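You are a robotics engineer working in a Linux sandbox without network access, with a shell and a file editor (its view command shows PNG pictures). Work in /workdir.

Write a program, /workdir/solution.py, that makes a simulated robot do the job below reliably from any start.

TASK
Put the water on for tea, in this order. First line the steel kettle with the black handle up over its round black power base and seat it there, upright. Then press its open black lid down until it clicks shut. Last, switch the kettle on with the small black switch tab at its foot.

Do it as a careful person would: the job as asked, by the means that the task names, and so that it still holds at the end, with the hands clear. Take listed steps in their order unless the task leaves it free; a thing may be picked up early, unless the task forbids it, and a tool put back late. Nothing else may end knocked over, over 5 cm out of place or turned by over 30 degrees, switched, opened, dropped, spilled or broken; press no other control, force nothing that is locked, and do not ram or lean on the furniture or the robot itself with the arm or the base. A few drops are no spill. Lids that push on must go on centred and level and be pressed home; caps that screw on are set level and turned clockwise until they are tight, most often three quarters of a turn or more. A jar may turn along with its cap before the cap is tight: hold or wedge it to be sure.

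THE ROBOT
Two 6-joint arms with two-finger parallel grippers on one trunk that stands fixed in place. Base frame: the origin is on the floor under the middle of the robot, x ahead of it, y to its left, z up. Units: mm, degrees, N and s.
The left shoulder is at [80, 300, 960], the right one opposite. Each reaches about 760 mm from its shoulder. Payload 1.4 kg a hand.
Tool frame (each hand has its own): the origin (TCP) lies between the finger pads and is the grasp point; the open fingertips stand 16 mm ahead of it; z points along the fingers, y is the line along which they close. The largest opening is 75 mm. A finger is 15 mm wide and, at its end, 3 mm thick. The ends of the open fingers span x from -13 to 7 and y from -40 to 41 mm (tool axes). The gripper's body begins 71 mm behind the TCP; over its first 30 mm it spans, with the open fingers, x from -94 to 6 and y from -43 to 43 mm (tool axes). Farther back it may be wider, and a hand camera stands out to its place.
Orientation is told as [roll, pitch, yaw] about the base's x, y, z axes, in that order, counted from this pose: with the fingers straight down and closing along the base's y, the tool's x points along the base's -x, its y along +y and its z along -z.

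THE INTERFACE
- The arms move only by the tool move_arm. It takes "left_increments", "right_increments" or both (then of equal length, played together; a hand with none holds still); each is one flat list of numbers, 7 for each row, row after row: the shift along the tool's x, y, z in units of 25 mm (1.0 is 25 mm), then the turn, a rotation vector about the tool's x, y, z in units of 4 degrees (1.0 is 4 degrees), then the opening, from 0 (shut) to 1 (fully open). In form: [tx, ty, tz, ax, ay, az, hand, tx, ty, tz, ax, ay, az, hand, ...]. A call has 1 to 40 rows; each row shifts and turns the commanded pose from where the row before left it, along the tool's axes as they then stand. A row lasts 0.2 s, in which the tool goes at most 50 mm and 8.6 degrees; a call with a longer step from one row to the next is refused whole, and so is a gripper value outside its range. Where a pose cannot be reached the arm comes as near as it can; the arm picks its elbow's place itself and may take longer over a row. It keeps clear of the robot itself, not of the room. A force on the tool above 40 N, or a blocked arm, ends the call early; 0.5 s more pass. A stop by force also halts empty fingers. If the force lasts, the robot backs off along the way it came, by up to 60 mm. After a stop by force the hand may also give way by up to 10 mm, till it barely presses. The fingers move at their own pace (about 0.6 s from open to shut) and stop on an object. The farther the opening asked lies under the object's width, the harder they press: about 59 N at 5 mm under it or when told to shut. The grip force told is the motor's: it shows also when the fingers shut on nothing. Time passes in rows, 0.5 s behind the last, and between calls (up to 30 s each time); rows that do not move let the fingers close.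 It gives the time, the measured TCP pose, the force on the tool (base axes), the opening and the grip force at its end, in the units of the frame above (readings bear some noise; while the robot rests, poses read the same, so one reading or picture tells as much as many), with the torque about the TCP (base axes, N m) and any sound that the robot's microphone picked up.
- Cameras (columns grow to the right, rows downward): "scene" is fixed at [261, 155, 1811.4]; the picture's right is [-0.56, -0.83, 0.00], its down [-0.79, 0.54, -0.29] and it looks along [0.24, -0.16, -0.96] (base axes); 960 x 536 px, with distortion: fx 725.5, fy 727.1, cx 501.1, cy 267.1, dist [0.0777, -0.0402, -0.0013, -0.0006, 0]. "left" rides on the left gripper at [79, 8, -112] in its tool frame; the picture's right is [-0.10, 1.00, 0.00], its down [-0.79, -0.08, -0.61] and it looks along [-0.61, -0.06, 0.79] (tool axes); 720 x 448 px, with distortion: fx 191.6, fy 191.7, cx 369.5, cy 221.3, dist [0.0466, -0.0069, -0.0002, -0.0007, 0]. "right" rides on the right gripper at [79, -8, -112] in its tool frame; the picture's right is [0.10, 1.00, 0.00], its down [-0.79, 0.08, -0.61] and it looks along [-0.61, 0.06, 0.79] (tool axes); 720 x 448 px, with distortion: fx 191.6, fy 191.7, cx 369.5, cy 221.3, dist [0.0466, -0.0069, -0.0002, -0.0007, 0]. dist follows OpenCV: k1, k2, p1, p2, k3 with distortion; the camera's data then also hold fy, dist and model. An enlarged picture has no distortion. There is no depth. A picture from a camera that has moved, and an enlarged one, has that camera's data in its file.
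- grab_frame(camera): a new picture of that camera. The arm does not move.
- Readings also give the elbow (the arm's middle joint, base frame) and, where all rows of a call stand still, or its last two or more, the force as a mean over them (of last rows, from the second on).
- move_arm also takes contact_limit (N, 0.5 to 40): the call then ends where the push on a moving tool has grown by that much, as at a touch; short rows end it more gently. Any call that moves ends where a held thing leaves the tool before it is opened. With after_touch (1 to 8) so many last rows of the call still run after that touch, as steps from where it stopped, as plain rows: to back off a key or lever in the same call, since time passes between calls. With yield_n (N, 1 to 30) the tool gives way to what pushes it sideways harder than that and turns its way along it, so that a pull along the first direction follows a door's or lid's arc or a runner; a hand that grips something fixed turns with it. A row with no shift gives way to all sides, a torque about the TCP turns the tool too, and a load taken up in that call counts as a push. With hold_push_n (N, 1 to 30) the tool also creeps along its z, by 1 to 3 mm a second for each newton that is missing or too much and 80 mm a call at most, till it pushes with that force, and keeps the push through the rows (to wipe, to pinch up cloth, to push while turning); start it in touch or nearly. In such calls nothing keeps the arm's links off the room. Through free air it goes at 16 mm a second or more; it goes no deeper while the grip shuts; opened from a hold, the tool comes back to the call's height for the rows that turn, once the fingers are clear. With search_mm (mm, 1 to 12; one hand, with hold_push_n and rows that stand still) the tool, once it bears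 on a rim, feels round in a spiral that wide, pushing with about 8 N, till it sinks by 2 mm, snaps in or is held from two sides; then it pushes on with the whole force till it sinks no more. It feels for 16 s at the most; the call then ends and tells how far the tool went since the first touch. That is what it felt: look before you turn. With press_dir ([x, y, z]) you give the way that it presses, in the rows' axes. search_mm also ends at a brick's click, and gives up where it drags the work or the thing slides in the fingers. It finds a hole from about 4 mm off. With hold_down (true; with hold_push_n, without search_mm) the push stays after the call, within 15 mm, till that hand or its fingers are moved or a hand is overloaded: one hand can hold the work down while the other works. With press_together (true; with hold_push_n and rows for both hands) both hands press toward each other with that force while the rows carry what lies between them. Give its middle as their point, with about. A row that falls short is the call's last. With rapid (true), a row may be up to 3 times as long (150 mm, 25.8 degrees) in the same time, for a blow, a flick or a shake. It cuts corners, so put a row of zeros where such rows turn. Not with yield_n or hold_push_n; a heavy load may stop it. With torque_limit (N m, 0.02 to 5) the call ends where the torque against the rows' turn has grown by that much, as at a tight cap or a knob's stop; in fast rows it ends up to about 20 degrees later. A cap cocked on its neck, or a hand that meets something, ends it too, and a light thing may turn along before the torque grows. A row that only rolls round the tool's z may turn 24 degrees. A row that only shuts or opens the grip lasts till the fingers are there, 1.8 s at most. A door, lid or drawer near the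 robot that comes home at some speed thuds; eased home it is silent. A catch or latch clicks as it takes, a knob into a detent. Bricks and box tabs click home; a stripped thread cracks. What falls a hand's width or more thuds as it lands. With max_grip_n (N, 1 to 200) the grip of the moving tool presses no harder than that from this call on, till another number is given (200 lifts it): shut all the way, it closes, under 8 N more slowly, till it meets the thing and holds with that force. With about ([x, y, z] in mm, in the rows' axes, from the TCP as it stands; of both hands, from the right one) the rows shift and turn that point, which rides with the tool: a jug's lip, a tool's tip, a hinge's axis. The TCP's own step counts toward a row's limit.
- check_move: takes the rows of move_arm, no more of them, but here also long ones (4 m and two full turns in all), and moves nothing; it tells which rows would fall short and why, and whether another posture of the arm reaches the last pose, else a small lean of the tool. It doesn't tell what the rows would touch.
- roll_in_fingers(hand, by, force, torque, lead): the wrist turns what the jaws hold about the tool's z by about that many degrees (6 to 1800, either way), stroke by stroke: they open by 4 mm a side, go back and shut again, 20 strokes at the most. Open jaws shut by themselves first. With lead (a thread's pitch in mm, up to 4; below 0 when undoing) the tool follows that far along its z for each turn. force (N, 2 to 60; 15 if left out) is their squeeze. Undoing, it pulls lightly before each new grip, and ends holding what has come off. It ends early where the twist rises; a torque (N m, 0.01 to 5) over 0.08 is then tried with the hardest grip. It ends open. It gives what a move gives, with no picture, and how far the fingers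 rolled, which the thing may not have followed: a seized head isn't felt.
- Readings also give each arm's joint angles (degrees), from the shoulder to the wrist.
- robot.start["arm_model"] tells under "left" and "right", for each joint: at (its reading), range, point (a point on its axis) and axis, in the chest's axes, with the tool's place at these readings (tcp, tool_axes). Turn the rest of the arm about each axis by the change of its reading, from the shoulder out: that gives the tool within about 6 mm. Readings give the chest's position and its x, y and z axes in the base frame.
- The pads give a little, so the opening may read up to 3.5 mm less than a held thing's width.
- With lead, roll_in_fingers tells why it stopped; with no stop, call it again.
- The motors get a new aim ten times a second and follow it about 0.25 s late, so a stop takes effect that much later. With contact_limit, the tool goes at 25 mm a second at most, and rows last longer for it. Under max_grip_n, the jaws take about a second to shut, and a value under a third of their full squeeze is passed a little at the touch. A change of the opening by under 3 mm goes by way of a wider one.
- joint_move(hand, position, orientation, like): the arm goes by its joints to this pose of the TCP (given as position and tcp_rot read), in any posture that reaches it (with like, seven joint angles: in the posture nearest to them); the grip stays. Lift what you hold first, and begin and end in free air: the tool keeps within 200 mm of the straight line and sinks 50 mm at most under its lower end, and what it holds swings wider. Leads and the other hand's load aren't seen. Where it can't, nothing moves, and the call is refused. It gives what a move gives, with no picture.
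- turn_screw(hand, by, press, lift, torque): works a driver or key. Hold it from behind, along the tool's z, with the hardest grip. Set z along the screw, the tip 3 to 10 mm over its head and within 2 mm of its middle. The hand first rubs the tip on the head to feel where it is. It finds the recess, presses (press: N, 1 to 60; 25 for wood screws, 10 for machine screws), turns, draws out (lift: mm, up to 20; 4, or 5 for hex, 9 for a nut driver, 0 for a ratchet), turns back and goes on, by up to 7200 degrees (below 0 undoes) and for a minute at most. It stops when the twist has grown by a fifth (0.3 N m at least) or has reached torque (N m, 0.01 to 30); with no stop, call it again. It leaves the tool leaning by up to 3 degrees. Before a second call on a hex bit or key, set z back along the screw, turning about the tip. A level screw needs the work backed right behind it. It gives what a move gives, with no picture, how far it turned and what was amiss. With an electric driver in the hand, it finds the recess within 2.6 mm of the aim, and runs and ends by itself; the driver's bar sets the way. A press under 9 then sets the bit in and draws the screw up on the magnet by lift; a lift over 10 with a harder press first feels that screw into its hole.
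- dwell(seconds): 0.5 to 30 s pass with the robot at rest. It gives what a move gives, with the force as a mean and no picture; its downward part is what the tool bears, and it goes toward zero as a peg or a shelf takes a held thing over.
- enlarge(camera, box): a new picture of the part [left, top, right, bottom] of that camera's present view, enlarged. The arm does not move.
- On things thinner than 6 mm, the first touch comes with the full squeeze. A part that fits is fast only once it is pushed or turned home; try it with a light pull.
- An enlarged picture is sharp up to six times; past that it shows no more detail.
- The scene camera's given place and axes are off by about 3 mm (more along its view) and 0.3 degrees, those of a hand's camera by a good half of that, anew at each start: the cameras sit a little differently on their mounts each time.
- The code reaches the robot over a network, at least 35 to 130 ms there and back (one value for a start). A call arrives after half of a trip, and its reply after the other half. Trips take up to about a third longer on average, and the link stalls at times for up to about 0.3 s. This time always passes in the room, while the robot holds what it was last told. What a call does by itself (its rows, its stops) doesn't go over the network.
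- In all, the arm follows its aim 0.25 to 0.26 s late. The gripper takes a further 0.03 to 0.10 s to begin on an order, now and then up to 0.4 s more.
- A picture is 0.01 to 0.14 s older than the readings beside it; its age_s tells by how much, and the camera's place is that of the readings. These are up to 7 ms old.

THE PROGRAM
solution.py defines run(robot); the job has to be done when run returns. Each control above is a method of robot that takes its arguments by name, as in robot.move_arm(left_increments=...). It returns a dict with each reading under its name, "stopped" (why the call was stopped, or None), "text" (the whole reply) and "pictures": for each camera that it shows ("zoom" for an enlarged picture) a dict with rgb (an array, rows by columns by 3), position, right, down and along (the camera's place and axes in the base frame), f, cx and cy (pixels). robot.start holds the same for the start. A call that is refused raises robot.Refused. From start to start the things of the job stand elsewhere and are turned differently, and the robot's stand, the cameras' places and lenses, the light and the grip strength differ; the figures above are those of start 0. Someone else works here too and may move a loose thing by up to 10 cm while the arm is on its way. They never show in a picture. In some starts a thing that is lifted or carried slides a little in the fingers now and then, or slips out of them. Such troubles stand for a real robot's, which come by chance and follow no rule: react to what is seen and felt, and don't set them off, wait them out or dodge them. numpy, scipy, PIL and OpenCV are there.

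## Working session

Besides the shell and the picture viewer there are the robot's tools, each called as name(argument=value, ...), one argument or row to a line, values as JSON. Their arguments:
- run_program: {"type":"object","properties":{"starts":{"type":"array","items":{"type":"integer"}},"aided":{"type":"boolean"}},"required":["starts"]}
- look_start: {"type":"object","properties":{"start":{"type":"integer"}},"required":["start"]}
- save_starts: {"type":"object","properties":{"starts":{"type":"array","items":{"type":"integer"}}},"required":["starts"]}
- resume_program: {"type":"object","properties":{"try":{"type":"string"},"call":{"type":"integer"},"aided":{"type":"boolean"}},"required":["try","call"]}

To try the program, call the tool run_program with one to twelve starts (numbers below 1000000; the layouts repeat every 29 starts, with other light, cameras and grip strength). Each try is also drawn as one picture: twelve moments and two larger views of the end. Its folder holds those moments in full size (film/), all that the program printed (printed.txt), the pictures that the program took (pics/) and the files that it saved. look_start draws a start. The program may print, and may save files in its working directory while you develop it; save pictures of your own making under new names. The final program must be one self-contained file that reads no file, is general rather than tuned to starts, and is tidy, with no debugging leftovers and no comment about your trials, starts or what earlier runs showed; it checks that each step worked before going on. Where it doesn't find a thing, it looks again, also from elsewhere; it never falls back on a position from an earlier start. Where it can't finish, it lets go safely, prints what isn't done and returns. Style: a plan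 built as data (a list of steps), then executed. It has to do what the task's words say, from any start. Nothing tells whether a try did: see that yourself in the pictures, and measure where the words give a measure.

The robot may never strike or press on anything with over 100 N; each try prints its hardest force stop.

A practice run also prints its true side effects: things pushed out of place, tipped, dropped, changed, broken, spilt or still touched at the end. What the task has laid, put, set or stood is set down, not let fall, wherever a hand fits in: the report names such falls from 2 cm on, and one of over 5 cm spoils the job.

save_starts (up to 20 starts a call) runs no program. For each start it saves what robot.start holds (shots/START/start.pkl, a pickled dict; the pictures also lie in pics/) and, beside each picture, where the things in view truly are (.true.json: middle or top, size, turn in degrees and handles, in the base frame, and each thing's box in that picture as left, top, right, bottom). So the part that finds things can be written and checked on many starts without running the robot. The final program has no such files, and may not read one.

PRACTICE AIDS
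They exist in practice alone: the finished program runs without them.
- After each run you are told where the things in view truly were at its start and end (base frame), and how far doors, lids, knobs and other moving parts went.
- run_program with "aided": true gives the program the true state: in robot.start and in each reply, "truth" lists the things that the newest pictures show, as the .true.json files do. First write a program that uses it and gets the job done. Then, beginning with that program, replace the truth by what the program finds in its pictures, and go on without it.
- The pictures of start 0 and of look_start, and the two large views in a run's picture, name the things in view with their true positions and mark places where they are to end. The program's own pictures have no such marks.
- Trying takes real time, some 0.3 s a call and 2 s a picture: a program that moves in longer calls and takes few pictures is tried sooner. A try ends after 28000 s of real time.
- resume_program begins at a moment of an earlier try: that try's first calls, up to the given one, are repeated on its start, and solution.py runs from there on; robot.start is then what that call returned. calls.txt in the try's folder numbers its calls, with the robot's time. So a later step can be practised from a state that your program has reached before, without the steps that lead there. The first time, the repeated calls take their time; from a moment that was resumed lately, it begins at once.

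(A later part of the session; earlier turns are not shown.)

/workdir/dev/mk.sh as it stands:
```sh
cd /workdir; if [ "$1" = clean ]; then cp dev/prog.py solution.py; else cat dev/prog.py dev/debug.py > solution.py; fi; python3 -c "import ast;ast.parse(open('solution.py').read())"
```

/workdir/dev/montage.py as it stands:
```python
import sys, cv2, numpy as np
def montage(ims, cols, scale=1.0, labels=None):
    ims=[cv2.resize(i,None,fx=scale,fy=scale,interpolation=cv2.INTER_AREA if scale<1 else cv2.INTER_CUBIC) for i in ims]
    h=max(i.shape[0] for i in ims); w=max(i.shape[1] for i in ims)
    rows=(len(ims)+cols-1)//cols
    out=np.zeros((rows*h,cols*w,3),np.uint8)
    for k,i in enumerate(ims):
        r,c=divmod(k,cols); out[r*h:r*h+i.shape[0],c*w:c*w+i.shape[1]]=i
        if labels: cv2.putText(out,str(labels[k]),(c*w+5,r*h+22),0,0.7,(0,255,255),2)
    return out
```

```bash
cd /workdir; sed -n 880,1206p dev/prog.py; cat dev/exp3.py; cat dev/sm.py
```

```text
        """Where no firm grasp reaches all the way to the base, first turns the kettle on the spot."""
        seat = self.over_base(SEAT_HEIGHT)
        angle = self.choose(TURNS, lambda option: max(
            self.grasp_leeway(grasp, self.kettle @ turn(option * Z), seat) for grasp in CARRYING_GRASPS), 5)
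        if angle:
            self.approach(TURNING_GRASPS, self.kettle @ turn(angle * Z))
            self.take_handle()
            self.lift_kettle()
            self.put_down(self.picked_from @ turn(angle * Z))
            self.survey()

    def approach(self, grasps, goal):
        """Picks a grasp that reaches the goal, and comes down behind the handle if that has stayed put."""
        planned_for = self.kettle
        self.grasp = self.choose(grasps, lambda option: self.grasp_leeway(option, planned_for, goal))
        joints = self.swing_over(self.kettle @ self.grasp @ shift(-STAND_OFF * Z), 100)
        self.survey()
        if (apart(planned_for, self.kettle) > [12, 6]).any():
            raise Trouble('the kettle has been moved')
        self.arm.sweep(joints)

    def approach_handle(self):
        self.approach(CARRYING_GRASPS, self.over_base(SEAT_HEIGHT))

    def take_handle(self):
        self.arm.set_opening(GRASP_OPENING)
        self.near = self.kettle
        self.look_close(35)
        for distance, tolerance, speed in ((55, 5, FAST), (20, 3.5, SLOW), (0, 2.2, GENTLE)):
            self.close_in(self.grasp @ shift(-distance * Z), tolerance, speed)
        self.arm.set_opening(0.)
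        if not 1.6 * HANDLE_RADIUS < self.arm.gap < 3 * HANDLE_RADIUS:
            raise Trouble('the fingers have not got the handle')
        self.look_close()
        self.grip, self.picked_from = inverse(self.near) @ self.arm.pose, self.kettle
        if self.gap_to_base() > BASE_RADIUS + BODY_RADII[0]:
            self.free_place = self.standing(0.)

    @staticmethod
    def weight(grip, share=1.):
        return -share * KETTLE_WEIGHT * Z, apply(inverse(grip), KETTLE_MIDDLE)

    def bear(self, share):
        self.arm.load = self.weight(self.grip, share)

    def shift_kettle(self, goal, touching=False):
        """One short move of the held kettle, with its pose kept up by the arm's readings."""
        before, hand = self.arm.pose, self.kettle @ self.grip
        try:
            self.arm.go(moved(before, difference(hand, goal @ self.grip)), touching=touching)
        finally:
            self.kettle = moved(hand, difference(before, self.arm.pose)) @ inverse(self.grip)
        if self.arm.gap < HANDLE_RADIUS:
            raise Trouble('the kettle has slipped out of the fingers')

    def watch(self):
        """Finds the held kettle in the fingers and in the room; gives both cameras' views."""
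        self.near = self.arm.pose @ inverse(self.grip)
        hand_view = self.look_close()
        grip = inverse(self.near) @ self.arm.pose
        self.kettle, self.grip = self.kettle @ self.grip @ inverse(grip), grip
        return hand_view, self.look_over()

    def lift_kettle(self):
        for share in (.4, .8):
            self.bear(share)
            self.shift_kettle(self.picked_from, touching=True)
        self.bear(1.)
        self.shift_kettle(shift(22 * Z) @ self.picked_from, touching=True)

    def carry_kettle(self):
        """Carries the kettle over and brings it down in stages, as long as it is seen to be lined up."""
        tries_when_low = misses = 0
        for _ in range(60):
            views = self.watch()
            if (apart(self.grip, self.grasp) > [18, 13]).any():
                raise Trouble('the kettle has slid in the fingers')
            if self.lid_fell_early():
                raise Trouble('the lid has fallen shut')
            sees_base = self.sees_base(*views)
            gap, seat = self.gap_to_base(), inverse(self.over_base(SEAT_HEIGHT)) @ self.kettle
            misses = misses + 1 if gap < 25 and not sees_base else 0
            if misses > 4:
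                raise Trouble('the base is not under the kettle')
            low = seat[2, 3] < 14
            tries_when_low += low
            if sees_base and low and gap < 2 + .4 * tries_when_low and tilt(seat) < 2.5:
                return
            if gap < 8 and misses < 2:
                self.shift_kettle(self.over_base(SEAT_HEIGHT + 9 if sees_base else CARRY_HEIGHT))
                continue
            clear = gap < 16 or righted(self.kettle)[2, 3] > self.counter + BASE_HEIGHT + 5
            step = path(self.kettle, self.over_base(CARRY_HEIGHT), 36, 12)[0] if clear else self.kettle
            if gap > 36 or not clear:
                step = upright([*step[:2, 3], self.counter + CARRY_HEIGHT], heading(step[:3, 0]))
            self.shift_kettle(step)
        raise Trouble('the kettle does not get over its base')

    def lower_kettle(self):
        self.set_down(self.over_base(SEAT_HEIGHT))

    def hand_over(self, pose):
        """Lets what is under the kettle take its weight, bit by bit."""
        (force, point), bias = self.arm.load, self.arm.bias
        for share in (.7, .35, 0.):
            self.arm.load, self.arm.bias = (share * force, point), share * bias
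            self.shift_kettle(shift(-2 * Z) @ pose, touching=True)

    def set_down(self, place):
        for pose in path(self.kettle, shift(-3 * Z) @ place, 8, 4):
            self.shift_kettle(pose, touching=pose[2, 3] < place[2, 3] + 5)
        self.hand_over(place)
        self.release()

    def stand_up(self):
        """Lands a tilted kettle on its edge and tips it upright, in a grip light enough for it to pivot."""
        landed = shift((self.counter - righted(self.kettle)[2, 3]) * Z) @ self.kettle
        self.shift_kettle(landed, touching=True)
        self.hand_over(landed)
        self.arm.set_opening(0., squeeze=12)
        self.arm.load = (-.45 * KETTLE_WEIGHT * Z, np.zeros(3))
        self.look_over()
        place, edge = righted(self.kettle), shift(lowest_edge(self.kettle))
        hand, start = self.kettle @ self.grip, self.arm.pose
        for pose in path(self.kettle @ edge, place @ edge, 8, 4):
            travel = shift((pose @ inverse(edge) @ self.grip)[:3, 3] - hand[:3, 3])
            self.arm.go(travel @ start, touching=True)
        self.kettle, self.grip = place, inverse(place) @ travel @ hand
        self.hand_over(place)
        self.release()

    def follow(self):
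        """Keeps track of the held kettle, from above alone if the hand's camera has lost it."""
        try:
            self.watch()
        except Trouble:
            hand = self.kettle @ self.grip
            self.look_over()
            self.grip = inverse(self.kettle) @ hand
        self.bear(1.)

    def put_down(self, place):
        """Takes the kettle to a place on the counter and leaves it standing there.

        One that has swung far in the fingers goes as it hangs. If it does not get to the place,
        it comes down where it is.
        """
        firm = True
        for _ in range(20):
            self.follow()
            firm &= apart(self.grip, self.grasp)[1] < 13 and self.arm.leeway(place @ self.grip, self.arm.load) > 0
            now = self.kettle if firm else righted(self.kettle)
            goal = place if firm else shift(place[:3, 3] - now[:3, 3]) @ now
            if np.linalg.norm(goal[:2, 3] - now[:2, 3]) < (10 if firm else 20) and apart(now, goal)[1] < 5:
                break
            height = 14 + BASE_HEIGHT * (np.linalg.norm(now[:2, 3] - self.base[:2, 3]) < 2 * BASE_RADIUS)
            lacking = self.counter + height - righted(self.kettle)[2, 3]
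            step = shift(lacking * Z) @ now if lacking > 10 else path(now, shift(height * Z) @ goal, 36, 12)[0]
            self.shift_kettle(step @ inverse(now) @ self.kettle)
        if firm:
            self.set_down(self.standing(place[2, 3] - self.counter))
        else:
            self.stand_up()
        self.leave_handle()

    def release(self):
        self.arm.relax()
        self.arm.set_opening(GRASP_OPENING)
        self.near, self.grip = self.arm.pose @ inverse(self.grip), None

    def leave_handle(self):
        self.look_close()
        for distance, speed in ((35, SLOW), (STAND_OFF, FAST)):
            self.arm.go(self.near @ self.grasp @ shift(-distance * Z), speed)
        self.close_by = False

    def is_seated(self):
        """A kettle that stands level and near the middle of the base is down in its recess."""
        if self.near is None or self.gap_to_base() > 25:
            return False
        views = self.look_close(20), self.look_over()
        if tilt(self.kettle) > 1.6:
            return False
        self.kettle = self.standing(SEAT_HEIGHT)
        return self.sees_base(*views) and self.gap_to_base() < 7.5

    # -- lid and switch

    def lid_fell_early(self):
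        """A jolt can make the lid fall shut before its turn; a click tells of that, or a picture."""
        if self.arm.clicks:
            self.arm.clicks, self.lid = 0, 0.
        return self.lid == 0 and len(self.lid_lifts) > 0

    def keep_lid_open(self):
        while self.lid_fell_early():
            self.lift_lid(self.lid_lifts.pop(0))
            self.survey()

    def lift_lid(self, angle):
        """Takes the lid up by its knob. Close to that, the camera sees too little of the kettle to tell its turn."""
        self.near = self.kettle
        fingers = self.choose(KNOB_FINGERS, lambda option: min(
            self.arm.leeway(self.near @ pose) for pose in (*way_to_knob(option), knob_pinch(option, LID_OPEN))), 8)
        overview, close, pinch = way_to_knob(fingers)
        self.arm.set_opening(KNOB_OPENING)
        self.swing(self.near @ overview, 40)
        self.look_close(35)
        self.arm.go_exactly(self.near @ close, FAST)
        self.close_by = True
        self.look_close(turn_doubt=.3)
        self.arm.go_exactly(self.near @ pinch, SLOW)
        self.arm.set_opening(0., squeeze=7)
        for lid in np.linspace(0, angle, 7)[1:]:
            self.arm.go(self.near @ knob_pinch(fingers, lid), SLOW, touching=True)
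        self.lid = LID_OPEN
        self.arm.set_opening(KNOB_OPENING)
        self.back_off()

    def shut_lid(self):
        knob = apply(lid_frame(0.), KNOB)
        arc = [apply(lid_frame(LID_OPEN), KNOB) + 40 * X] + [apply(lid_frame(a), KNOB) - 6 * X + 6 * Z for a in (55, 35, 18)]
        fingers = self.choose(LID_FINGERS, lambda option: min(
            self.arm.leeway(self.near @ fingertip(place, option)) for place in (arc[0], knob - 20 * X)))
        self.arm.set_opening(0.)
        self.swing(self.near @ fingertip(arc[0] + 40 * X + 15 * Z, fingers), 25)
        self.look_close(30)
        self.close_in(fingertip(arc[0], fingers), 4, SLOW)
        clicks = self.arm.clicks
        for place in arc[1:]:
            self.arm.go(self.near @ fingertip(place, fingers), SLOW)
        self.press(fingertip(knob - 8 * X - 4 * Z, fingers), (0, 3) if self.arm.clicks > clicks else (0, 3, 6, 9))
        self.arm.go(self.near @ fingertip(arc[0] + 20 * Z, fingers), FAST)
        self.close_by = False

    def lid_is_shut(self):
        self.look_close(30)
        return self.lid == 0

    def press_tab(self):
        fingers = self.choose(TAB_FINGERS, lambda option: self.arm.leeway(self.near @ TAB @ fingertip(-12 * Z, option)))
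        self.swing(self.near @ TAB @ fingertip([55, 0, 95], fingers), 30)
        self.look_close(35)
        self.close_in(TAB @ fingertip([10, 0, 35], fingers), 5, FAST)
        self.close_in(TAB @ fingertip([3, 0, 12], fingers), 3, SLOW)
        self.press(TAB @ fingertip([3, 0, -11], fingers), (0, 2, 4, 7))

    def lamp_is_lit(self):
        """The tab has a blue lamp that shines while the kettle heats."""
        view = self.look_close()
        patch = view.pixels(apply(self.near @ TAB, lattice([12, 12, 0], 1) - [5, 0, 6]))
        red, _, blue = view.sample(view.rgb, patch[None])[0].T
        return np.sum((blue > red + 25) & (blue > 1.6 * red)) > 12

    def clear_away(self):
        self.back_off()
        self.arm.drive(self.arm.joints + [0, -15, 0, 0, 0, 0])

    # -- after trouble

    def refuge(self):
        """Where the kettle would stand if lowered as it hangs, but kept off the base and near the way it came."""
        self.follow()
        below = righted(self.kettle)
        way = upright(self.free_place[:3, 3], heading(self.base[:3, 3] - self.free_place[:3, 3]))
        room = apart(self.free_place, self.base)[0] - BASE_RADIUS - BODY_RADII[0] - 30
        spot = np.clip(apply(inverse(way), below[:3, 3]), [0, -35, 0], [max(room, 0), 35, 0])
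        return upright(apply(way, spot), heading(below[:3, 0]))

    def let_go(self):
        """Sets down what the hand still holds, and takes the hand away from the kettle."""
        if self.grip is not None and self.arm.gap > HANDLE_RADIUS:
            with suppress(Trouble):
                self.put_down(self.refuge())
        if self.grip is not None:
            self.release()
        self.arm.relax()
        if self.arm.gap > HANDLE_RADIUS:
            self.arm.set_opening(GRASP_OPENING)
        self.back_off()

    def recover(self):
        self.let_go()
        self.survey()
        self.near = self.kettle


# ---------------------------------------------------------------------------- the plan

Step = namedtuple('Step', 'aim moves check attempts')

PLAN = [
    Step('seat the kettle on its base',
         [Job.make_room, Job.survey, Job.gauge_counter, Job.make_handy, Job.keep_lid_open, Job.approach_handle,
          Job.take_handle, Job.lift_kettle, Job.carry_kettle, Job.lower_kettle, Job.leave_handle],
         Job.is_seated, 10),
    Step('press the lid shut', [Job.shut_lid], Job.lid_is_shut, 3),
    Step('switch the kettle on', [Job.press_tab], Job.lamp_is_lit, 3),
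]


def carry_out(job, step):
    for _ in range(step.attempts):
        try:
            for move in step.moves:
                move(job)
        except Trouble as trouble:
            print(f'While trying to {step.aim}: {trouble}.')
            with suppress(Trouble):
                job.recover()
        if job.grip is not None:
            return False
        with suppress(Trouble):
            if step.check(job):
                return True
            job.back_off()
    return False


def run(robot):
    job = Job(robot)
    for number, step in enumerate(PLAN):
        if not carry_out(job, step):
            print('Not done: ' + '; '.join(left.aim for left in PLAN[number:]) + '.')
            return
    job.clear_away()
    print('The kettle is on its base, shut and switched on.')

# experiment: loosen the grip once during the carry, to practise the recovery
_X=dict(n=0,weak=False,at=None)
_sk=Job.shift_kettle
def _k(j,goal,touching=False):
    if _X['at'] is None:
        _X['at']=int(abs(j.robot.start['left_position'][0]*1000+j.robot.start['right_position'][1]*770))%11+1; _log('will loosen at',_X['at'])
    if _X['weak']:
        _X['weak']=False; j.arm.send_rows([np.zeros(6)]*3,max_grip_n=200); _log('grip back',j.arm.gap)
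    if sys._getframe(1).f_code.co_name in ('carry_kettle','set_down'):
        _X['n']+=1
        if _X['n']==_X['at']:
            _X['weak']=True; j.arm.send_rows([np.zeros(6)],max_grip_n=5.7); _log('LOOSENED',j.arm.gap,_state(j))
    return _sk(j,goal,touching)
Job.shift_kettle=_k
import sys,glob,re,numpy as np
# sm.py run : one line for each start
for f in sorted(glob.glob(f'/workdir/runs/{sys.argv[1]}*/log.txt')):
    L=open(f).read().split('\n'); K=[(int(a),float(b)) for l in L for a,b in re.findall(r'K(\d+)/(\S+)',l)]
    W=[l for l in L if ' watch ' in l]; H=[float(m.group(1)) for l in W for m in [re.search(r'true h (\S+)',l) or re.search(r'est h (\S+)',l)] if m]
    seat=[re.sub(r' +',' ',re.sub(r'.*is_seated (\w+).*?\| (true h \S+ tilt \S+ off \[.*?\])?.*(est h .*?\]).*',r'\1 \2 \3',l)) for l in L if 'is_seated' in l]
    g=[re.search(r'grasp (\S+)',l).group(1) for l in L if 'grasp [' in l]
    sl=[np.array(m.group(1).split(),float) for l in W for m in [re.search(r'slid \[(.*?)\]',l)] if m]
    print(f.split('/')[-2],'grasp',*g,'watches',len(W),'maxh',max(H or [0]),'slid',np.abs(sl).max() if sl else '-','minK',min(k for k,_ in K),min(s for _,s in K),'clicks',sum('click' in l for l in L),'stops',sum('stopped' in l and 'reply' in l for l in L),'refused',sum('REFUSED' in l for l in L),'trouble',sum('TROUBLE' in l for l in L),'|',' ; '.join(seat),L[-2])
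```

```bash
cd /workdir; cp dev/prog.py dev/prog_v5.py; sh dev/mk.sh; wc -l solution.py; awk 'length>120{print FILENAME": "FNR": "length}' dev/prog.py
```

```text
1307 solution.py
dev/prog.py: 220: 124
dev/prog.py: 529: 121
dev/prog.py: 1101: 125
```

run_program(
  starts=[70,71,72,73,74,75,76,77,87,88,89,90],
  aided=true,
)

```text
start 70: the program ran to its end; ended at 150 s after 130 calls; force stops 0; side effects: none; picture: runs/052_start70/film.png
truly, at the start (base frame, mm): kettle middle [507.0, 47.0, 858.0], turned -147.0 degrees; kettle base top [726.0, 223.0, 777.0], turned 121.0 degrees; kettle lid middle [489.0, 34.0, 1016.0], turned to 81.8 degrees (shut 0.0, open 82.0); kettle switch middle [434.0, 114.0, 782.0], turned to 0.0 degrees (shut 0.0, open 14.0); gym card middle [669.0, -132.0, 761.0], turned -130.0 degrees; kettle base middle [726.0, 223.0, 771.0], turned -149.0 degrees; library card middle [722.0, -185.0, 761.0], turned -135.0 degrees; old drive middle [799.0, -247.0, 765.0], turned -50.0 degrees
truly, at the end (base frame, mm): kettle middle [701.0, 204.0, 874.0], turned -141.0 degrees; kettle lid middle [723.0, 221.0, 975.0], turned to -0.0 degrees (shut 0.0, open 82.0); kettle switch middle [623.0, 263.0, 789.0], turned to 14.0 degrees (shut 0.0, open 14.0); kettle base middle [726.0, 223.0, 771.0], turned -149.0 degrees; card shredder middle [834.0, -14.0, 860.0], turned -45.0 degrees
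truly, parts that move: kettle lid turns from 0 (shut) to 82 (open) degrees: 81.8 at the start, -0 to 81.8 on the way, -0 at the end; kettle switch turns from 0 (shut) to 14 (open) degrees: 0 at the start, 0 to 14 on the way, 14 at the end; card shredder power button slides from 0 (shut) to 2 (open) mm: -0 at the start, -0 to -0 on the way, -0 at the end
While trying to switch the kettle on: the hand does not get to its place.
The kettle is on its base, shut and switched on.

start 71: the program ran to its end; ended at 105 s after 106 calls; force stops 0; side effects: none; picture: runs/052_start71/film.png
truly, at the start (base frame, mm): kettle middle [547.0, -68.0, 858.0], turned -135.0 degrees; kettle base top [682.0, 150.0, 777.0], turned 148.0 degrees; kettle lid middle [532.0, -84.0, 1016.0], turned to 81.8 degrees (shut 0.0, open 82.0); kettle switch middle [462.0, -17.0, 782.0], turned to 0.0 degrees (shut 0.0, open 14.0); gym card middle [665.0, -198.0, 761.0], turned -130.0 degrees; kettle base middle [682.0, 150.0, 771.0], turned -122.0 degrees; library card middle [718.0, -251.0, 761.0], turned -135.0 degrees; old drive middle [799.0, -318.0, 765.0], turned -50.0 degrees; card shredder power button middle [822.0, -182.0, 930.0], slid to -0.0 (shut 0.0, open 2.0)
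truly, at the end (base frame, mm): kettle middle [657.0, 133.0, 874.0], turned -148.0 degrees; kettle lid middle [681.0, 148.0, 975.0], turned to -0.0 degrees (shut 0.0, open 82.0); kettle switch middle [586.0, 201.0, 789.0], turned to 14.0 degrees (shut 0.0, open 14.0); kettle base middle [682.0, 150.0, 771.0], turned -122.0 degrees; gym card middle [665.0, -198.0, 761.0], turned -130.0 degrees; library card middle [718.0, -251.0, 761.0], turned -135.0 degrees
truly, parts that move: kettle lid turns from 0 (shut) to 82 (open) degrees: 81.8 at the start, -0 to 82 on the way, -0 at the end; kettle switch turns from 0 (shut) to 14 (open) degrees: 0 at the start, 0 to 14 on the way, 14 at the end; card shredder power button slides from 0 (shut) to 2 (open) mm: -0 at the start, -0 to -0 on the way, -0 at the end; drive dock erase button slides from 0 (shut) to 2 (open) mm: -0 at the start, -0 to -0 on the way, -0 at the end
The kettle is on its base, shut and switched on.

start 72: the program ran to its end; ended at 114 s after 112 calls; force stops 0; side effects: none; picture: runs/052_start72/film.png
truly, at the start (base frame, mm): kettle middle [509.0, -101.0, 858.0], turned -135.0 degrees; kettle base top [672.0, 139.0, 777.0], turned -5.0 degrees; kettle lid middle [494.0, -116.0, 1016.0], turned to 81.8 degrees (shut 0.0, open 82.0); kettle switch middle [424.0, -49.0, 782.0], turned to 0.0 degrees (shut 0.0, open 14.0); gym card middle [626.0, -231.0, 761.0], turned -130.0 degrees; library card middle [680.0, -284.0, 761.0], turned -135.0 degrees; kettle base middle [672.0, 139.0, 771.0], turned 85.0 degrees; old drive middle [764.0, -354.0, 765.0], turned -50.0 degrees; card shredder power button middle [787.0, -217.0, 930.0], slid to -0.0 (shut 0.0,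 open 2.0); card shredder middle [799.0, -120.0, 860.0], turned -45.0 degrees
truly, at the end (base frame, mm): kettle middle [644.0, 123.0, 874.0], turned -148.0 degrees; kettle lid middle [669.0, 137.0, 975.0], turned to -0.0 degrees (shut 0.0, open 82.0); kettle switch middle [574.0, 192.0, 789.0], turned to 14.0 degrees (shut 0.0, open 14.0); kettle base middle [672.0, 139.0, 771.0], turned 85.0 degrees; gym card middle [626.0, -231.0, 761.0], turned -130.0 degrees; library card middle [680.0, -284.0, 761.0], turned -135.0 degrees; old drive middle [764.0, -354.0, 765.0], turned -50.0 degrees
truly, parts that move: kettle lid turns from 0 (shut) to 82 (open) degrees: 81.8 at the start, -0 to 81.9 on the way, -0 at the end; kettle switch turns from 0 (shut) to 14 (open) degrees: 0 at the start, 0 to 14 on the way, 14 at the end; card shredder power button slides from 0 (shut) to 2 (open) mm: -0 at the start, -0 to -0 on the way, -0 at the end; drive dock erase button slides from 0 (shut) to 2 (open) mm: -0 at the start, -0 to -0 on the way, -0 at the end
The kettle is on its base, shut and switched on.

start 73: the program ran to its end; ended at 157 s after 171 calls; force stops 0; side effects: none; picture: runs/052_start73/film.png
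truly, at the start (base frame, mm): kettle middle [517.0, 24.0, 858.0], turned 131.0 degrees; kettle base top [683.0, 240.0, 777.0], turned -122.0 degrees; kettle lid middle [502.0, 40.0, 1016.0], turned to 81.8 degrees (shut 0.0, open 82.0); kettle switch middle [574.0, 105.0, 782.0], turned to 0.0 degrees (shut 0.0, open 14.0); kettle base middle [683.0, 240.0, 771.0], turned -32.0 degrees; gym card middle [677.0, -65.0, 761.0], turned -130.0 degrees; library card middle [730.0, -118.0, 761.0], turned -135.0 degrees; old drive middle [799.0, -247.0, 765.0], turned -50.0 degrees
truly, at the end (base frame, mm): kettle middle [658.0, 220.0, 874.0], turned -140.0 degrees; kettle lid middle [680.0, 237.0, 975.0], turned to -0.0 degrees (shut 0.0, open 82.0); kettle switch middle [579.0, 278.0, 789.0], turned to 14.0 degrees (shut 0.0, open 14.0); kettle base middle [683.0, 240.0, 771.0], turned -32.0 degrees
truly, parts that move: kettle lid turns from 0 (shut) to 82 (open) degrees: 81.8 at the start, -0 to 81.9 on the way, -0 at the end; kettle switch turns from 0 (shut) to 14 (open) degrees: 0 at the start, 0 to 14 on the way, 14 at the end; card shredder power button slides from 0 (shut) to 2 (open) mm: -0 at the start, -0 to -0 on the way, -0 at the end
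The kettle is on its base, shut and switched on.

start 74: the program ran to its end; ended at 102 s after 107 calls; force stops 0; side effects: none; picture: runs/052_start74/film.png
truly, at the start (base frame, mm): kettle middle [546.0, -49.0, 858.0], turned -159.0 degrees; kettle base top [725.0, 182.0, 777.0], turned -45.0 degrees; kettle lid middle [526.0, -57.0, 1016.0], turned to 81.8 degrees (shut 0.0, open 82.0); kettle switch middle [488.0, 32.0, 782.0], turned to 0.0 degrees (shut 0.0, open 14.0); gym card middle [668.0, -201.0, 761.0], turned -130.0 degrees; library card middle [721.0, -254.0, 761.0], turned -135.0 degrees; kettle base middle [725.0, 182.0, 771.0], turned 46.0 degrees; old drive middle [799.0, -318.0, 765.0], turned -50.0 degrees
truly, at the end (base frame, mm): kettle middle [700.0, 163.0, 874.0], turned -144.0 degrees; kettle base top [725.0, 182.0, 777.0], turned -44.0 degrees; kettle lid middle [723.0, 179.0, 975.0], turned to -0.0 degrees (shut 0.0, open 82.0); kettle switch middle [625.0, 226.0, 789.0], turned to 14.0 degrees (shut 0.0, open 14.0); kettle base middle [725.0, 182.0, 771.0], turned 46.0 degrees; gym card middle [668.0, -201.0, 761.0], turned -130.0 degrees; library card middle [721.0, -254.0, 761.0], turned -135.0 degrees
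truly, parts that move: kettle lid turns from 0 (shut) to 82 (open) degrees: 81.8 at the start, -0 to 81.9 on the way, -0 at the end; kettle switch turns from 0 (shut) to 14 (open) degrees: 0 at the start, 0 to 14 on the way, 14 at the end; card shredder power button slides from 0 (shut) to 2 (open) mm: -0 at the start, -0 to -0 on the way, -0 at the end
The kettle is on its base, shut and switched on.

start 75: the program ran to its end; ended at 122 s after 121 calls; force stops 0; side effects: none; picture: runs/052_start75/film.png
truly, at the start (base frame, mm): kettle middle [546.0, -67.0, 858.0], turned -135.0 degrees; kettle base top [690.0, 211.0, 777.0], turned 40.0 degrees; kettle lid middle [531.0, -83.0, 1016.0], turned to 81.8 degrees (shut 0.0, open 82.0); kettle switch middle [461.0, -16.0, 782.0], turned to 0.0 degrees (shut 0.0, open 14.0); gym card middle [664.0, -197.0, 761.0], turned -130.0 degrees; kettle base middle [690.0, 211.0, 771.0], turned 130.0 degrees; library card middle [717.0, -250.0, 761.0], turned -135.0 degrees; old drive middle [799.0, -318.0, 765.0], turned -50.0 degrees; card shredder power button middle [822.0, -182.0, 930.0], slid to -0.0 (shut 0.0, open 2.0)
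truly, at the end (base frame, mm): kettle middle [666.0, 189.0, 874.0], turned -142.0 degrees; kettle lid middle [688.0, 206.0, 975.0], turned to -0.0 degrees (shut 0.0, open 82.0); kettle switch middle [589.0, 250.0, 789.0], turned to 14.0 degrees (shut 0.0, open 14.0); kettle base middle [690.0, 211.0, 771.0], turned 130.0 degrees; gym card middle [664.0, -197.0, 761.0], turned -130.0 degrees; library card middle [717.0, -250.0, 761.0], turned -135.0 degrees
truly, parts that move: kettle lid turns from 0 (shut) to 82 (open) degrees: 81.8 at the start, -0 to 82 on the way, -0 at the end; kettle switch turns from 0 (shut) to 14 (open) degrees: 0 at the start, 0 to 14 on the way, 14 at the end; card shredder power button slides from 0 (shut) to 2 (open) mm: -0 at the start, -0 to -0 on the way, -0 at the end; drive dock erase button slides from 0 (shut) to 2 (open) mm: -0 at the start, -0 to -0 on the way, -0 at the end
The kettle is on its base, shut and switched on.

start 76: the program ran to its end; ended at 120 s after 109 calls; force stops 0; side effects: none; picture: runs/052_start76/film.png
truly, at the start (base frame, mm): kettle middle [519.0, -54.0, 858.0], turned 130.0 degrees; kettle base top [701.0, 134.0, 777.0], turned 137.0 degrees; kettle lid middle [505.0, -38.0, 1016.0], turned to 81.8 degrees (shut 0.0, open 82.0); kettle switch middle [578.0, 26.0, 782.0], turned to 0.0 degrees (shut 0.0, open 14.0); gym card middle [664.0, -197.0, 761.0], turned -130.0 degrees; library card middle [717.0, -250.0, 761.0], turned -135.0 degrees; kettle base middle [701.0, 134.0, 771.0], turned -134.0 degrees; old drive middle [799.0, -318.0, 765.0], turned -50.0 degrees; card shredder power button middle [822.0, -182.0, 930.0], slid to -0.0 (shut 0.0, open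 2.0)
truly, at the end (base frame, mm): kettle middle [676.0, 117.0, 874.0], turned -148.0 degrees; kettle base top [701.0, 134.0, 777.0], turned 137.0 degrees; kettle lid middle [700.0, 131.0, 975.0], turned to -0.0 degrees (shut 0.0, open 82.0); kettle switch middle [606.0, 187.0, 789.0], turned to 14.0 degrees (shut 0.0, open 14.0); kettle base middle [701.0, 134.0, 771.0], turned -133.0 degrees; gym card middle [664.0, -197.0, 761.0], turned -130.0 degrees; library card middle [717.0, -250.0, 761.0], turned -135.0 degrees; card shredder middle [834.0, -85.0, 860.0], turned -45.0 degrees
truly, parts that move: kettle lid turns from 0 (shut) to 82 (open) degrees: 81.8 at the start, -0 to 81.9 on the way, -0 at the end; kettle switch turns from 0 (shut) to 14 (open) degrees: 0 at the start, 0 to 14 on the way, 14 at the end; card shredder power button slides from 0 (shut) to 2 (open) mm: -0 at the start, -0 to -0 on the way, -0 at the end
The kettle is on its base, shut and switched on.

start 77: the program ran to its end; ended at 106 s after 113 calls; force stops 0; side effects: none; picture: runs/052_start77/film.png
truly, at the start (base frame, mm): kettle middle [484.0, -41.0, 858.0], turned 149.0 degrees; kettle base top [660.0, 155.0, 777.0], turned 63.0 degrees; kettle lid middle [465.0, -31.0, 1016.0], turned to 81.8 degrees (shut 0.0, open 82.0); kettle switch middle [513.0, 54.0, 782.0], turned to 0.0 degrees (shut 0.0, open 14.0); gym card middle [581.0, -185.0, 761.0], turned -130.0 degrees; library card middle [634.0, -238.0, 761.0], turned -135.0 degrees; kettle base middle [660.0, 155.0, 771.0], turned 153.0 degrees; old drive middle [764.0, -354.0, 765.0], turned -50.0 degrees; card shredder power button middle [787.0, -217.0, 930.0], slid to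 -0.0 (shut 0.0, open 2.0); card shredder middle [799.0, -120.0, 860.0], turned -45.0 degrees
truly, at the end (base frame, mm): kettle middle [635.0, 136.0, 874.0], turned -148.0 degrees; kettle lid middle [659.0, 151.0, 975.0], turned to -0.0 degrees (shut 0.0, open 82.0); kettle switch middle [565.0, 205.0, 789.0], turned to 14.0 degrees (shut 0.0, open 14.0); kettle base middle [660.0, 155.0, 771.0], turned 153.0 degrees; library card middle [634.0, -238.0, 761.0], turned -135.0 degrees; gym card middle [581.0, -185.0, 761.0], turned -130.0 degrees; old drive middle [764.0, -354.0, 765.0], turned -50.0 degrees
truly, parts that move: kettle lid turns from 0 (shut) to 82 (open) degrees: 81.8 at the start, -0 to 82 on the way, -0 at the end; kettle switch turns from 0 (shut) to 14 (open) degrees: 0 at the start, 0 to 14 on the way, 14 at the end; card shredder power button slides from 0 (shut) to 2 (open) mm: -0 at the start, -0 to -0 on the way, -0 at the end
The kettle is on its base, shut and switched on.

start 87: the program ran to its end; ended at 101 s after 106 calls; force stops 0; side effects: none; picture: runs/052_start87/film.png
truly, at the start (base frame, mm): kettle middle [522.0, -43.0, 858.0], turned -135.0 degrees; kettle base top [627.0, 175.0, 777.0], turned -145.0 degrees; kettle lid middle [507.0, -58.0, 1016.0], turned to 81.8 degrees (shut 0.0, open 82.0); kettle switch middle [436.0, 9.0, 782.0], turned to 0.0 degrees (shut 0.0, open 14.0); kettle base middle [627.0, 175.0, 771.0], turned -55.0 degrees; gym card middle [639.0, -173.0, 761.0], turned -130.0 degrees; library card middle [692.0, -226.0, 761.0], turned -135.0 degrees; old drive middle [764.0, -283.0, 765.0], turned -50.0 degrees; card shredder power button middle [787.0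, -146.0, 930.0], slid to -0.0 (shut 0.0, open 2.0)
truly, at the end (base frame, mm): kettle middle [601.0, 157.0, 874.0], turned -146.0 degrees; kettle lid middle [625.0, 173.0, 975.0], turned to -0.0 degrees (shut 0.0, open 82.0); kettle switch middle [528.0, 224.0, 789.0], turned to 14.0 degrees (shut 0.0, open 14.0); kettle base middle [627.0, 175.0, 771.0], turned -55.0 degrees; gym card middle [639.0, -173.0, 761.0], turned -130.0 degrees; library card middle [692.0, -226.0, 761.0], turned -135.0 degrees
truly, parts that move: kettle lid turns from 0 (shut) to 82 (open) degrees: 81.8 at the start, -0 to 82 on the way, -0 at the end; kettle switch turns from 0 (shut) to 14 (open) degrees: 0 at the start, 0 to 14 on the way, 14 at the end; card shredder power button slides from 0 (shut) to 2 (open) mm: -0 at the start, -0 to -0 on the way, -0 at the end; drive dock erase button slides from 0 (shut) to 2 (open) mm: -0 at the start, -0 to -0 on the way, -0 at the end
The kettle is on its base, shut and switched on.

start 88: the program ran to its end; ended at 115 s after 121 calls; force stops 0; side effects: none; picture: runs/052_start88/film.png
truly, at the start (base frame, mm): kettle middle [494.0, -86.0, 858.0], turned -135.0 degrees; kettle base top [718.0, 118.0, 777.0], turned 172.0 degrees; kettle lid middle [479.0, -102.0, 1016.0], turned to 81.8 degrees (shut 0.0, open 82.0); kettle switch middle [409.0, -35.0, 782.0], turned to 0.0 degrees (shut 0.0, open 14.0); gym card middle [612.0, -216.0, 761.0], turned -130.0 degrees; library card middle [665.0, -269.0, 761.0], turned -135.0 degrees; kettle base middle [718.0, 118.0, 771.0], turned -98.0 degrees; old drive middle [799.0, -389.0, 765.0], turned -50.0 degrees; card shredder power button middle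 [822.0, -252.0, 930.0], slid to -0.0 (shut 0.0, open 2.0)
truly, at the end (base frame, mm): kettle middle [690.0, 103.0, 874.0], turned -149.0 degrees; kettle lid middle [715.0, 117.0, 975.0], turned to -0.0 degrees (shut 0.0, open 82.0); kettle switch middle [621.0, 173.0, 789.0], turned to 14.0 degrees (shut 0.0, open 14.0); kettle base middle [718.0, 118.0, 771.0], turned -98.0 degrees; gym card middle [612.0, -216.0, 761.0], turned -130.0 degrees; library card middle [665.0, -269.0, 761.0], turned -135.0 degrees
truly, parts that move: kettle lid turns from 0 (shut) to 82 (open) degrees: 81.8 at the start, 0 to 81.9 on the way, -0 at the end; kettle switch turns from 0 (shut) to 14 (open) degrees: 0 at the start, 0 to 14 on the way, 14 at the end; card shredder power button slides from 0 (shut) to 2 (open) mm: -0 at the start, -0 to -0 on the way, -0 at the end
The kettle is on its base, shut and switched on.

start 89: the program ran to its end; ended at 108 s after 111 calls; force stops 0; side effects: none; picture: runs/052_start89/film.png
truly, at the start (base frame, mm): kettle middle [516.0, -70.0, 858.0], turned -176.0 degrees; kettle base top [709.0, 127.0, 777.0], turned -25.0 degrees; kettle lid middle [494.0, -72.0, 1016.0], turned to 81.8 degrees (shut 0.0, open 82.0); kettle switch middle [485.0, 25.0, 782.0], turned to 0.0 degrees (shut 0.0, open 14.0); gym card middle [676.0, -208.0, 761.0], turned -130.0 degrees; library card middle [729.0, -261.0, 761.0], turned -135.0 degrees; kettle base middle [709.0, 127.0, 771.0], turned 65.0 degrees; old drive middle [799.0, -389.0, 765.0], turned -50.0 degrees
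truly, at the end (base frame, mm): kettle middle [683.0, 109.0, 874.0], turned -149.0 degrees; kettle lid middle [707.0, 124.0, 975.0], turned to -0.0 degrees (shut 0.0, open 82.0); kettle switch middle [613.0, 179.0, 789.0], turned to 14.0 degrees (shut 0.0, open 14.0); kettle base middle [709.0, 127.0, 771.0], turned 65.0 degrees; gym card middle [676.0, -208.0, 761.0], turned -130.0 degrees; library card middle [729.0, -261.0, 761.0], turned -135.0 degrees
truly, parts that move: kettle lid turns from 0 (shut) to 82 (open) degrees: 81.8 at the start, -0 to 82 on the way, -0 at the end; kettle switch turns from 0 (shut) to 14 (open) degrees: 0 at the start, 0 to 14 on the way, 14 at the end; card shredder power button slides from 0 (shut) to 2 (open) mm: -0 at the start, -0 to -0 on the way, -0 at the end
The kettle is on its base, shut and switched on.

start 90: the program ran to its end; ended at 106 s after 107 calls; force stops 0; side effects: none; picture: runs/052_start90/film.png
truly, at the start (base frame, mm): kettle middle [550.0, 77.0, 858.0], turned -149.0 degrees; kettle base top [733.0, 267.0, 777.0], turned -125.0 degrees; kettle lid middle [532.0, 66.0, 1016.0], turned to 81.8 degrees (shut 0.0, open 82.0); kettle switch middle [480.0, 148.0, 782.0], turned to 0.0 degrees (shut 0.0, open 14.0); gym card middle [665.0, -127.0, 761.0], turned -130.0 degrees; kettle base middle [733.0, 267.0, 771.0], turned -35.0 degrees; library card middle [718.0, -180.0, 761.0], turned -135.0 degrees; old drive middle [799.0, -247.0, 765.0], turned -50.0 degrees
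truly, at the end (base frame, mm): kettle middle [711.0, 246.0, 874.0], turned -136.0 degrees; kettle lid middle [731.0, 265.0, 975.0], turned to -0.0 degrees (shut 0.0, open 82.0); kettle switch middle [628.0, 299.0, 789.0], turned to 14.0 degrees (shut 0.0, open 14.0); kettle base middle [733.0, 267.0, 771.0], turned -35.0 degrees
truly, parts that move: kettle lid turns from 0 (shut) to 82 (open) degrees: 81.8 at the start, -0 to 81.9 on the way, -0 at the end; kettle switch turns from 0 (shut) to 14 (open) degrees: 0 at the start, 0 to 14 on the way, 14 at the end; card shredder power button slides from 0 (shut) to 2 (open) mm: -0 at the start, -0 to -0 on the way, -0 at the end
The kettle is on its base, shut and switched on.
```

```bash
cd /workdir; python3 dev/sm.py 052; grep -n "" runs/052_start70/log.txt | tail -22 | cut -c1-260
```

```text
052_start70 grasp [0] watches 11 maxh 42.0 slid 2.1 minK 55 0.75 clicks 2 stops 0 refused 1 trouble 2 | True true h 16 tilt 0.3 off [-0.6 -0.5] est h 16 tilt 0.0/0.6 off [0.4 1.6] [150s] real 336 cpu 60
052_start71 grasp [0] watches 10 maxh 41.0 slid 3.0 minK 71 0.83 clicks 2 stops 0 refused 0 trouble 0 | True true h 16 tilt 0.1 off [1.2 0. ] est h 17 tilt 0.0/0.5 off [1.7 0.9] [105s] real 250 cpu 28
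052_start72 grasp [0] watches 11 maxh 38.0 slid 2.3 minK 73 0.88 clicks 2 stops 0 refused 0 trouble 0 | True true h 16 tilt 0.2 off [-0.2 -0.8] est h 17 tilt 0.0/0.4 off [-0. 1.3] [114s] real 277 cpu 30
052_start73 grasp [2] [0] watches 19 maxh 47.0 slid 3.3 minK 65 0.81 clicks 2 stops 0 refused 0 trouble 0 | True true h 16 tilt 0.2 off [-0. 0.4] est h 17 tilt 0.0/0.6 off [0. 0.4] [157s] real 378 cpu 44
052_start74 grasp [0] watches 11 maxh 41.0 slid 2.3 minK 68 0.82 clicks 2 stops 0 refused 0 trouble 0 | True true h 16 tilt 0.1 off [ 1.1 -0.3] est h 17 tilt 0.0/0.8 off [2.3 0.5] [102s] real 245 cpu 27
052_start75 grasp [0] watches 11 maxh 43.0 slid 1.9 minK 59 0.82 clicks 2 stops 0 refused 0 trouble 0 | True true h 16 tilt 0.1 off [ 1.1 -2.6] est h 16 tilt 0.0/0.2 off [ 0.7 -1. ] [122s] real 306 cpu 30
052_start76 grasp [0] watches 11 maxh 39.0 slid 3.1 minK 70 0.77 clicks 2 stops 0 refused 0 trouble 0 | True true h 16 tilt 0.2 off [ 2.2 -1. ] est h 16 tilt 0.0/0.6 off [2.9 0.2] [120s] real 320 cpu 44
052_start77 grasp [0] watches 12 maxh 43.0 slid 2.1 minK 66 0.85 clicks 2 stops 0 refused 0 trouble 0 | True true h 16 tilt 0.2 off [ 2.6 -2.6] est h 17 tilt 0.0/0.3 off [ 2.2 -1. ] [106s] real 244 cpu 30
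052_start87 grasp [0] watches 11 maxh 42.0 slid 3.0 minK 73 0.87 clicks 2 stops 0 refused 0 trouble 0 | True true h 16 tilt 0.3 off [ 1. -0.1] est h 17 tilt 0.0/0.6 off [0.7 1.1] [101s] real 271 cpu 26
052_start88 grasp [0] watches 11 maxh 42.0 slid 3.7 minK 71 0.85 clicks 2 stops 0 refused 0 trouble 0 | True true h 16 tilt 0.1 off [-0.6 1. ] est h 17 tilt 0.0/0.5 off [0.1 1.4] [115s] real 262 cpu 29
052_start89 grasp [0] watches 12 maxh 43.0 slid 2.4 minK 72 0.89 clicks 2 stops 0 refused 0 trouble 0 | True true h 16 tilt 0.1 off [ 0.7 -1.1] est h 17 tilt 0.0/0.7 off [1.5 0.2] [108s] real 282 cpu 29
052_start90 grasp [0] watches 10 maxh 43.0 slid 2.3 minK 72 0.85 clicks 2 stops 0 refused 0 trouble 0 | True true h 16 tilt 0.0 off [0.6 0.7] est h 17 tilt 0.0/0.7 off [0.8 1.7] [106s] real 237 cpu 27
21:[56s] watch True K98/0.97 K120/0.97 B40/0.93 | true h 22 tilt 0.7 off [-2.5  1.4] lid 82 | est h 22 tilt 0.9/0.5 off [-1.9  1.6] | hand [ 93.7  -2.7 177.6] slid [-1.6  2.  -0.6] gap 25.3 F 52.7 bias [ 0.  -0.1 -0.1  0.7 -0.1  0.4]
22:[56s] carry_kettle   | true h 22 tilt 0.7 off [-2.5  1.4] lid 82 | est h 22 tilt 0.9/0.5 off [-1.9  1.6] | hand [ 93.7  -2.7 177.6] slid [-1.6  2.  -0.6] gap 25.3 F 52.7 bias [ 0.  -0.1 -0.1  0.7 -0.1  0.4]
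23:[64s] set_down   | true h 16 tilt 0.3 off [-0.6 -0.5] lid 82 | est h 8 tilt 1.3/0.5 off [-3.5  1.5] | hand [ 93.7  -2.7 177.6]
24:[66s] leave_handle  K95/0.97 | true h 16 tilt 0.3 off [-0.6 -0.5] lid 82 | est h 8 tilt 1.3/0.5 off [-3.5  1.5] | hand [163.8 -65.2 196.9]
25:[66s] is_seated True K102/0.97 K151/0.97 B44/0.98 | true h 16 tilt 0.3 off [-0.6 -0.5] lid 82 | est h 16 tilt 0.0/0.6 off [0.4 1.6] | hand [163.6 -66.6 197.6]
26:[75s] close_in  K127/1.00 K125/0.99 | true h 16 tilt 0.3 off [-0.6 -0.5] lid 82 | est h 16 tilt 0.0/0.6 off [0.4 1.6] | hand [129.4  -7.6 284.1]
27:[78s]   reply ['heard: click']
28:[86s] press   | true h 16 tilt 0.2 off [-0.5  0.2] lid -0 | est h 16 tilt 0.0/0.6 off [0.4 1.6] | hand [-11.7  -6.9 259.4]
29:[88s] shut_lid   | true h 16 tilt 0.2 off [-0.5  0.2] lid -0 | est h 16 tilt 0.0/0.6 off [0.4 1.6] | hand [126.8  -5.4 307.4]
30:[88s] lid_is_shut True K132/0.99 LID=0 | true h 16 tilt 0.2 off [-0.5  0.2] lid -0 | est h 16 tilt 0.0/0.6 off [0.4 1.6] | hand [121.5  -7.1 308.4]
31:[124s] close_in TROUBLE the hand does not get to its place K90/0.91 K61/0.77 K61/0.77 K61/0.77 K60/0.85 K56/0.80 K62/0.76 K60/0.75 K55/0.86 K56/0.78 K56/0.78 K61/0.76 | true h 16 tilt 0.2 off [-0.5  0.2] lid -0 | est h 16 tilt 0.0/0.6 off [0.4 1.6] | hand [
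32:[124s] press_tab TROUBLE the hand does not get to its place  | true h 16 tilt 0.2 off [-0.5  0.2] lid -0 | est h 16 tilt 0.0/0.6 off [0.4 1.6] | hand [  63.4 -110.2   88. ]
33:[134s] let_go   | true h 16 tilt 0.2 off [-0.5  0.2] lid -0 | est h 16 tilt 0.0/0.6 off [0.4 1.6] | hand [  87.2 -146.5  171.5]
34:[134s] survey  K132/0.99 b34/0.81 | true h 16 tilt 0.2 off [-0.5  0.2] lid -0 | est h 13 tilt 0.7/0.0 off [-0.6  2.4] | hand [  87.2 -146.5  171.5]
35:[134s] lamp_is_lit False K98/0.90 | true h 16 tilt 0.2 off [-0.5  0.2] lid -0 | est h 13 tilt 0.7/0.0 off [-0.6  2.4] | hand [  97.6 -156.4  156.4]
36:[141s] close_in  K86/0.95 K68/0.93 | true h 16 tilt 0.2 off [-0.5  0.2] lid -0 | est h 13 tilt 0.7/0.0 off [-0.6  2.4] | hand [  66.4 -115.9   72.9]
37:[144s] close_in  K67/0.92 | true h 16 tilt 0.2 off [-0.5  0.2] lid -0 | est h 13 tilt 0.7/0.0 off [-0.6  2.4] | hand [  62.8 -106.7   51.2]
38:[146s]   reply ['heard: click']
39:[148s] press   | true h 16 tilt 0.2 off [-0.5  0.2] lid -0 | est h 13 tilt 0.7/0.0 off [-0.6  2.4] | hand [  63.7 -107.7   60.2]
40:[148s] press_tab   | true h 16 tilt 0.2 off [-0.5  0.2] lid -0 | est h 13 tilt 0.7/0.0 off [-0.6  2.4] | hand [  63.7 -107.7   60.2]
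41:[148s] lamp_is_lit True K64/0.82 | true h 16 tilt 0.2 off [-0.5  0.2] lid -0 | est h 13 tilt 0.7/0.0 off [-0.6  2.4] | hand [  60.2 -104.    60.3]
42:[150s] real 336 cpu 60
```

View /workdir/runs/052_start70/film.png

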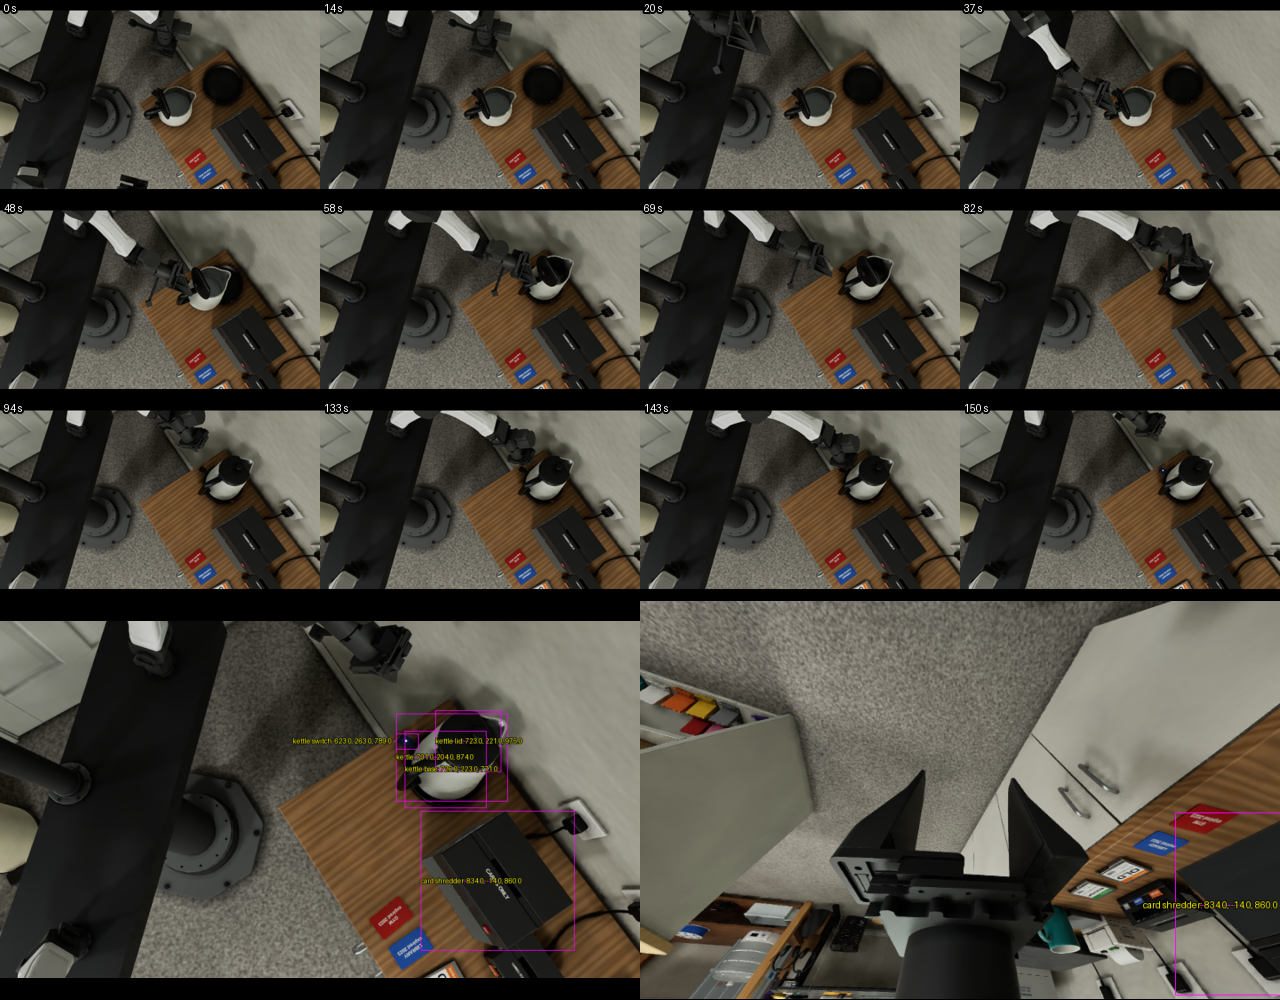

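```bash
cd /workdir; cat dev/lk.py; grep REFUSED runs/052_start70/log.txt; sed -n '/^[0-9]* /p' runs/052_start70/calls.txt | tail -50 | cut -c1-150
```

```text
import sys,pickle,glob; sys.path.insert(0,'/workdir/dev')
from prog import *
from montage import montage
import lib
np.set_printoptions(precision=1,suppress=True,linewidth=200)
def looks(run): return pickle.load(open(glob.glob(f'/workdir/runs/{run}')[0]+'/looks.pkl','rb'))
def view_of(r):
    p=dict(r['pic']); p['rgb']=cv2.imdecode(p['rgb'],1); v=View(p)
    if 'free' in r: v.free=cv2.imdecode(r['free'],0)
    else: v.hide([apply(r['pose'],x) for x in hand_parts(r['gap'])],1.5)
    return v
def at(L,t,kind='hand_view'): return min([r for r in L if r.get('kind','hand_view')==kind],key=lambda r:abs(r['t']-t))
def job_of(r):
    j=Job.__new__(Job)
    vars(j).update(r['state'] if 'state' in r else {k:r[k] for k in ('near','lid','kettle','base','counter')})
    j.hand_view=lambda: view_of(r); j.scene_view=lambda *a: view_of(r); return j
def crop(v,pts,marks,size=520,gam=.55,flip=-1):
    px=np.clip(v.pixels(pts),0,v.free.shape[::-1]); c=(px.min(0)+px.max(0))/2; h=max(np.ptp(px,axis=0))/2+12; s=flip*size/2/h
    M=np.array([[s,0,size/2-s*c[0]],[0,s,size/2-s*c[1]]]); im=cv2.warpAffine((255*(v.rgb[...,::-1]/255)**gam).astype(np.uint8).copy(),M,(size,size),flags=cv2.INTER_CUBIC)
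    for P,col in marks:
        for q in v.pixels(P)@M[:,:2].T+M[:,2]: cv2.circle(im,(int(q[0]*16),int(q[1]*16)),16,col,-1,cv2.LINE_AA,4)
    return im
def show(ims,cols,lab): cv2.imwrite('/workdir/view/mp.png',montage(ims,cols,1.,lab))
[20s] REFUSED [ 40.1 -40.  140.4 -24.6 121.   67. ] [0. 0. 0.]
80 77.8 s move_arm
81 79.0 s move_arm
82 80.0 s move_arm
83 82.4 s move_arm
84 83.8 s move_arm
85 86.2 s move_arm
86 87.8 s move_arm
87 87.8 s grab_frame
88 89.7 s joint_move
89 90.6 s joint_move
90 91.6 s joint_move
91 92.6 s joint_move
92 93.6 s joint_move
93 94.5 s joint_move
94 94.5 s grab_frame
95 96.8 s move_arm
96 97.6 s move_arm
97 97.7 s grab_frame
98 106.0 s move_arm
99 106.8 s move_arm
100 107.5 s move_arm
101 107.6 s grab_frame
102 108.9 s move_arm
103 109.0 s grab_frame
104 120.0 s move_arm
105 120.8 s move_arm
106 120.9 s grab_frame
107 122.3 s move_arm
108 123.1 s move_arm
109 123.9 s move_arm
110 124.0 s grab_frame
111 133.1 s move_arm
112 134.5 s move_arm
113 134.6 s grab_frame
114 135.2 s grab_frame
115 136.5 s joint_move
116 137.3 s joint_move
117 137.4 s grab_frame
118 139.6 s move_arm
119 140.4 s move_arm
120 141.2 s move_arm
121 141.2 s grab_frame
122 142.8 s move_arm
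123 143.6 s move_arm
124 143.7 s grab_frame
125 146.0 s move_arm
126 147.6 s move_arm
127 147.6 s grab_frame
128 149.4 s move_arm
129 150.4 s joint_move
```

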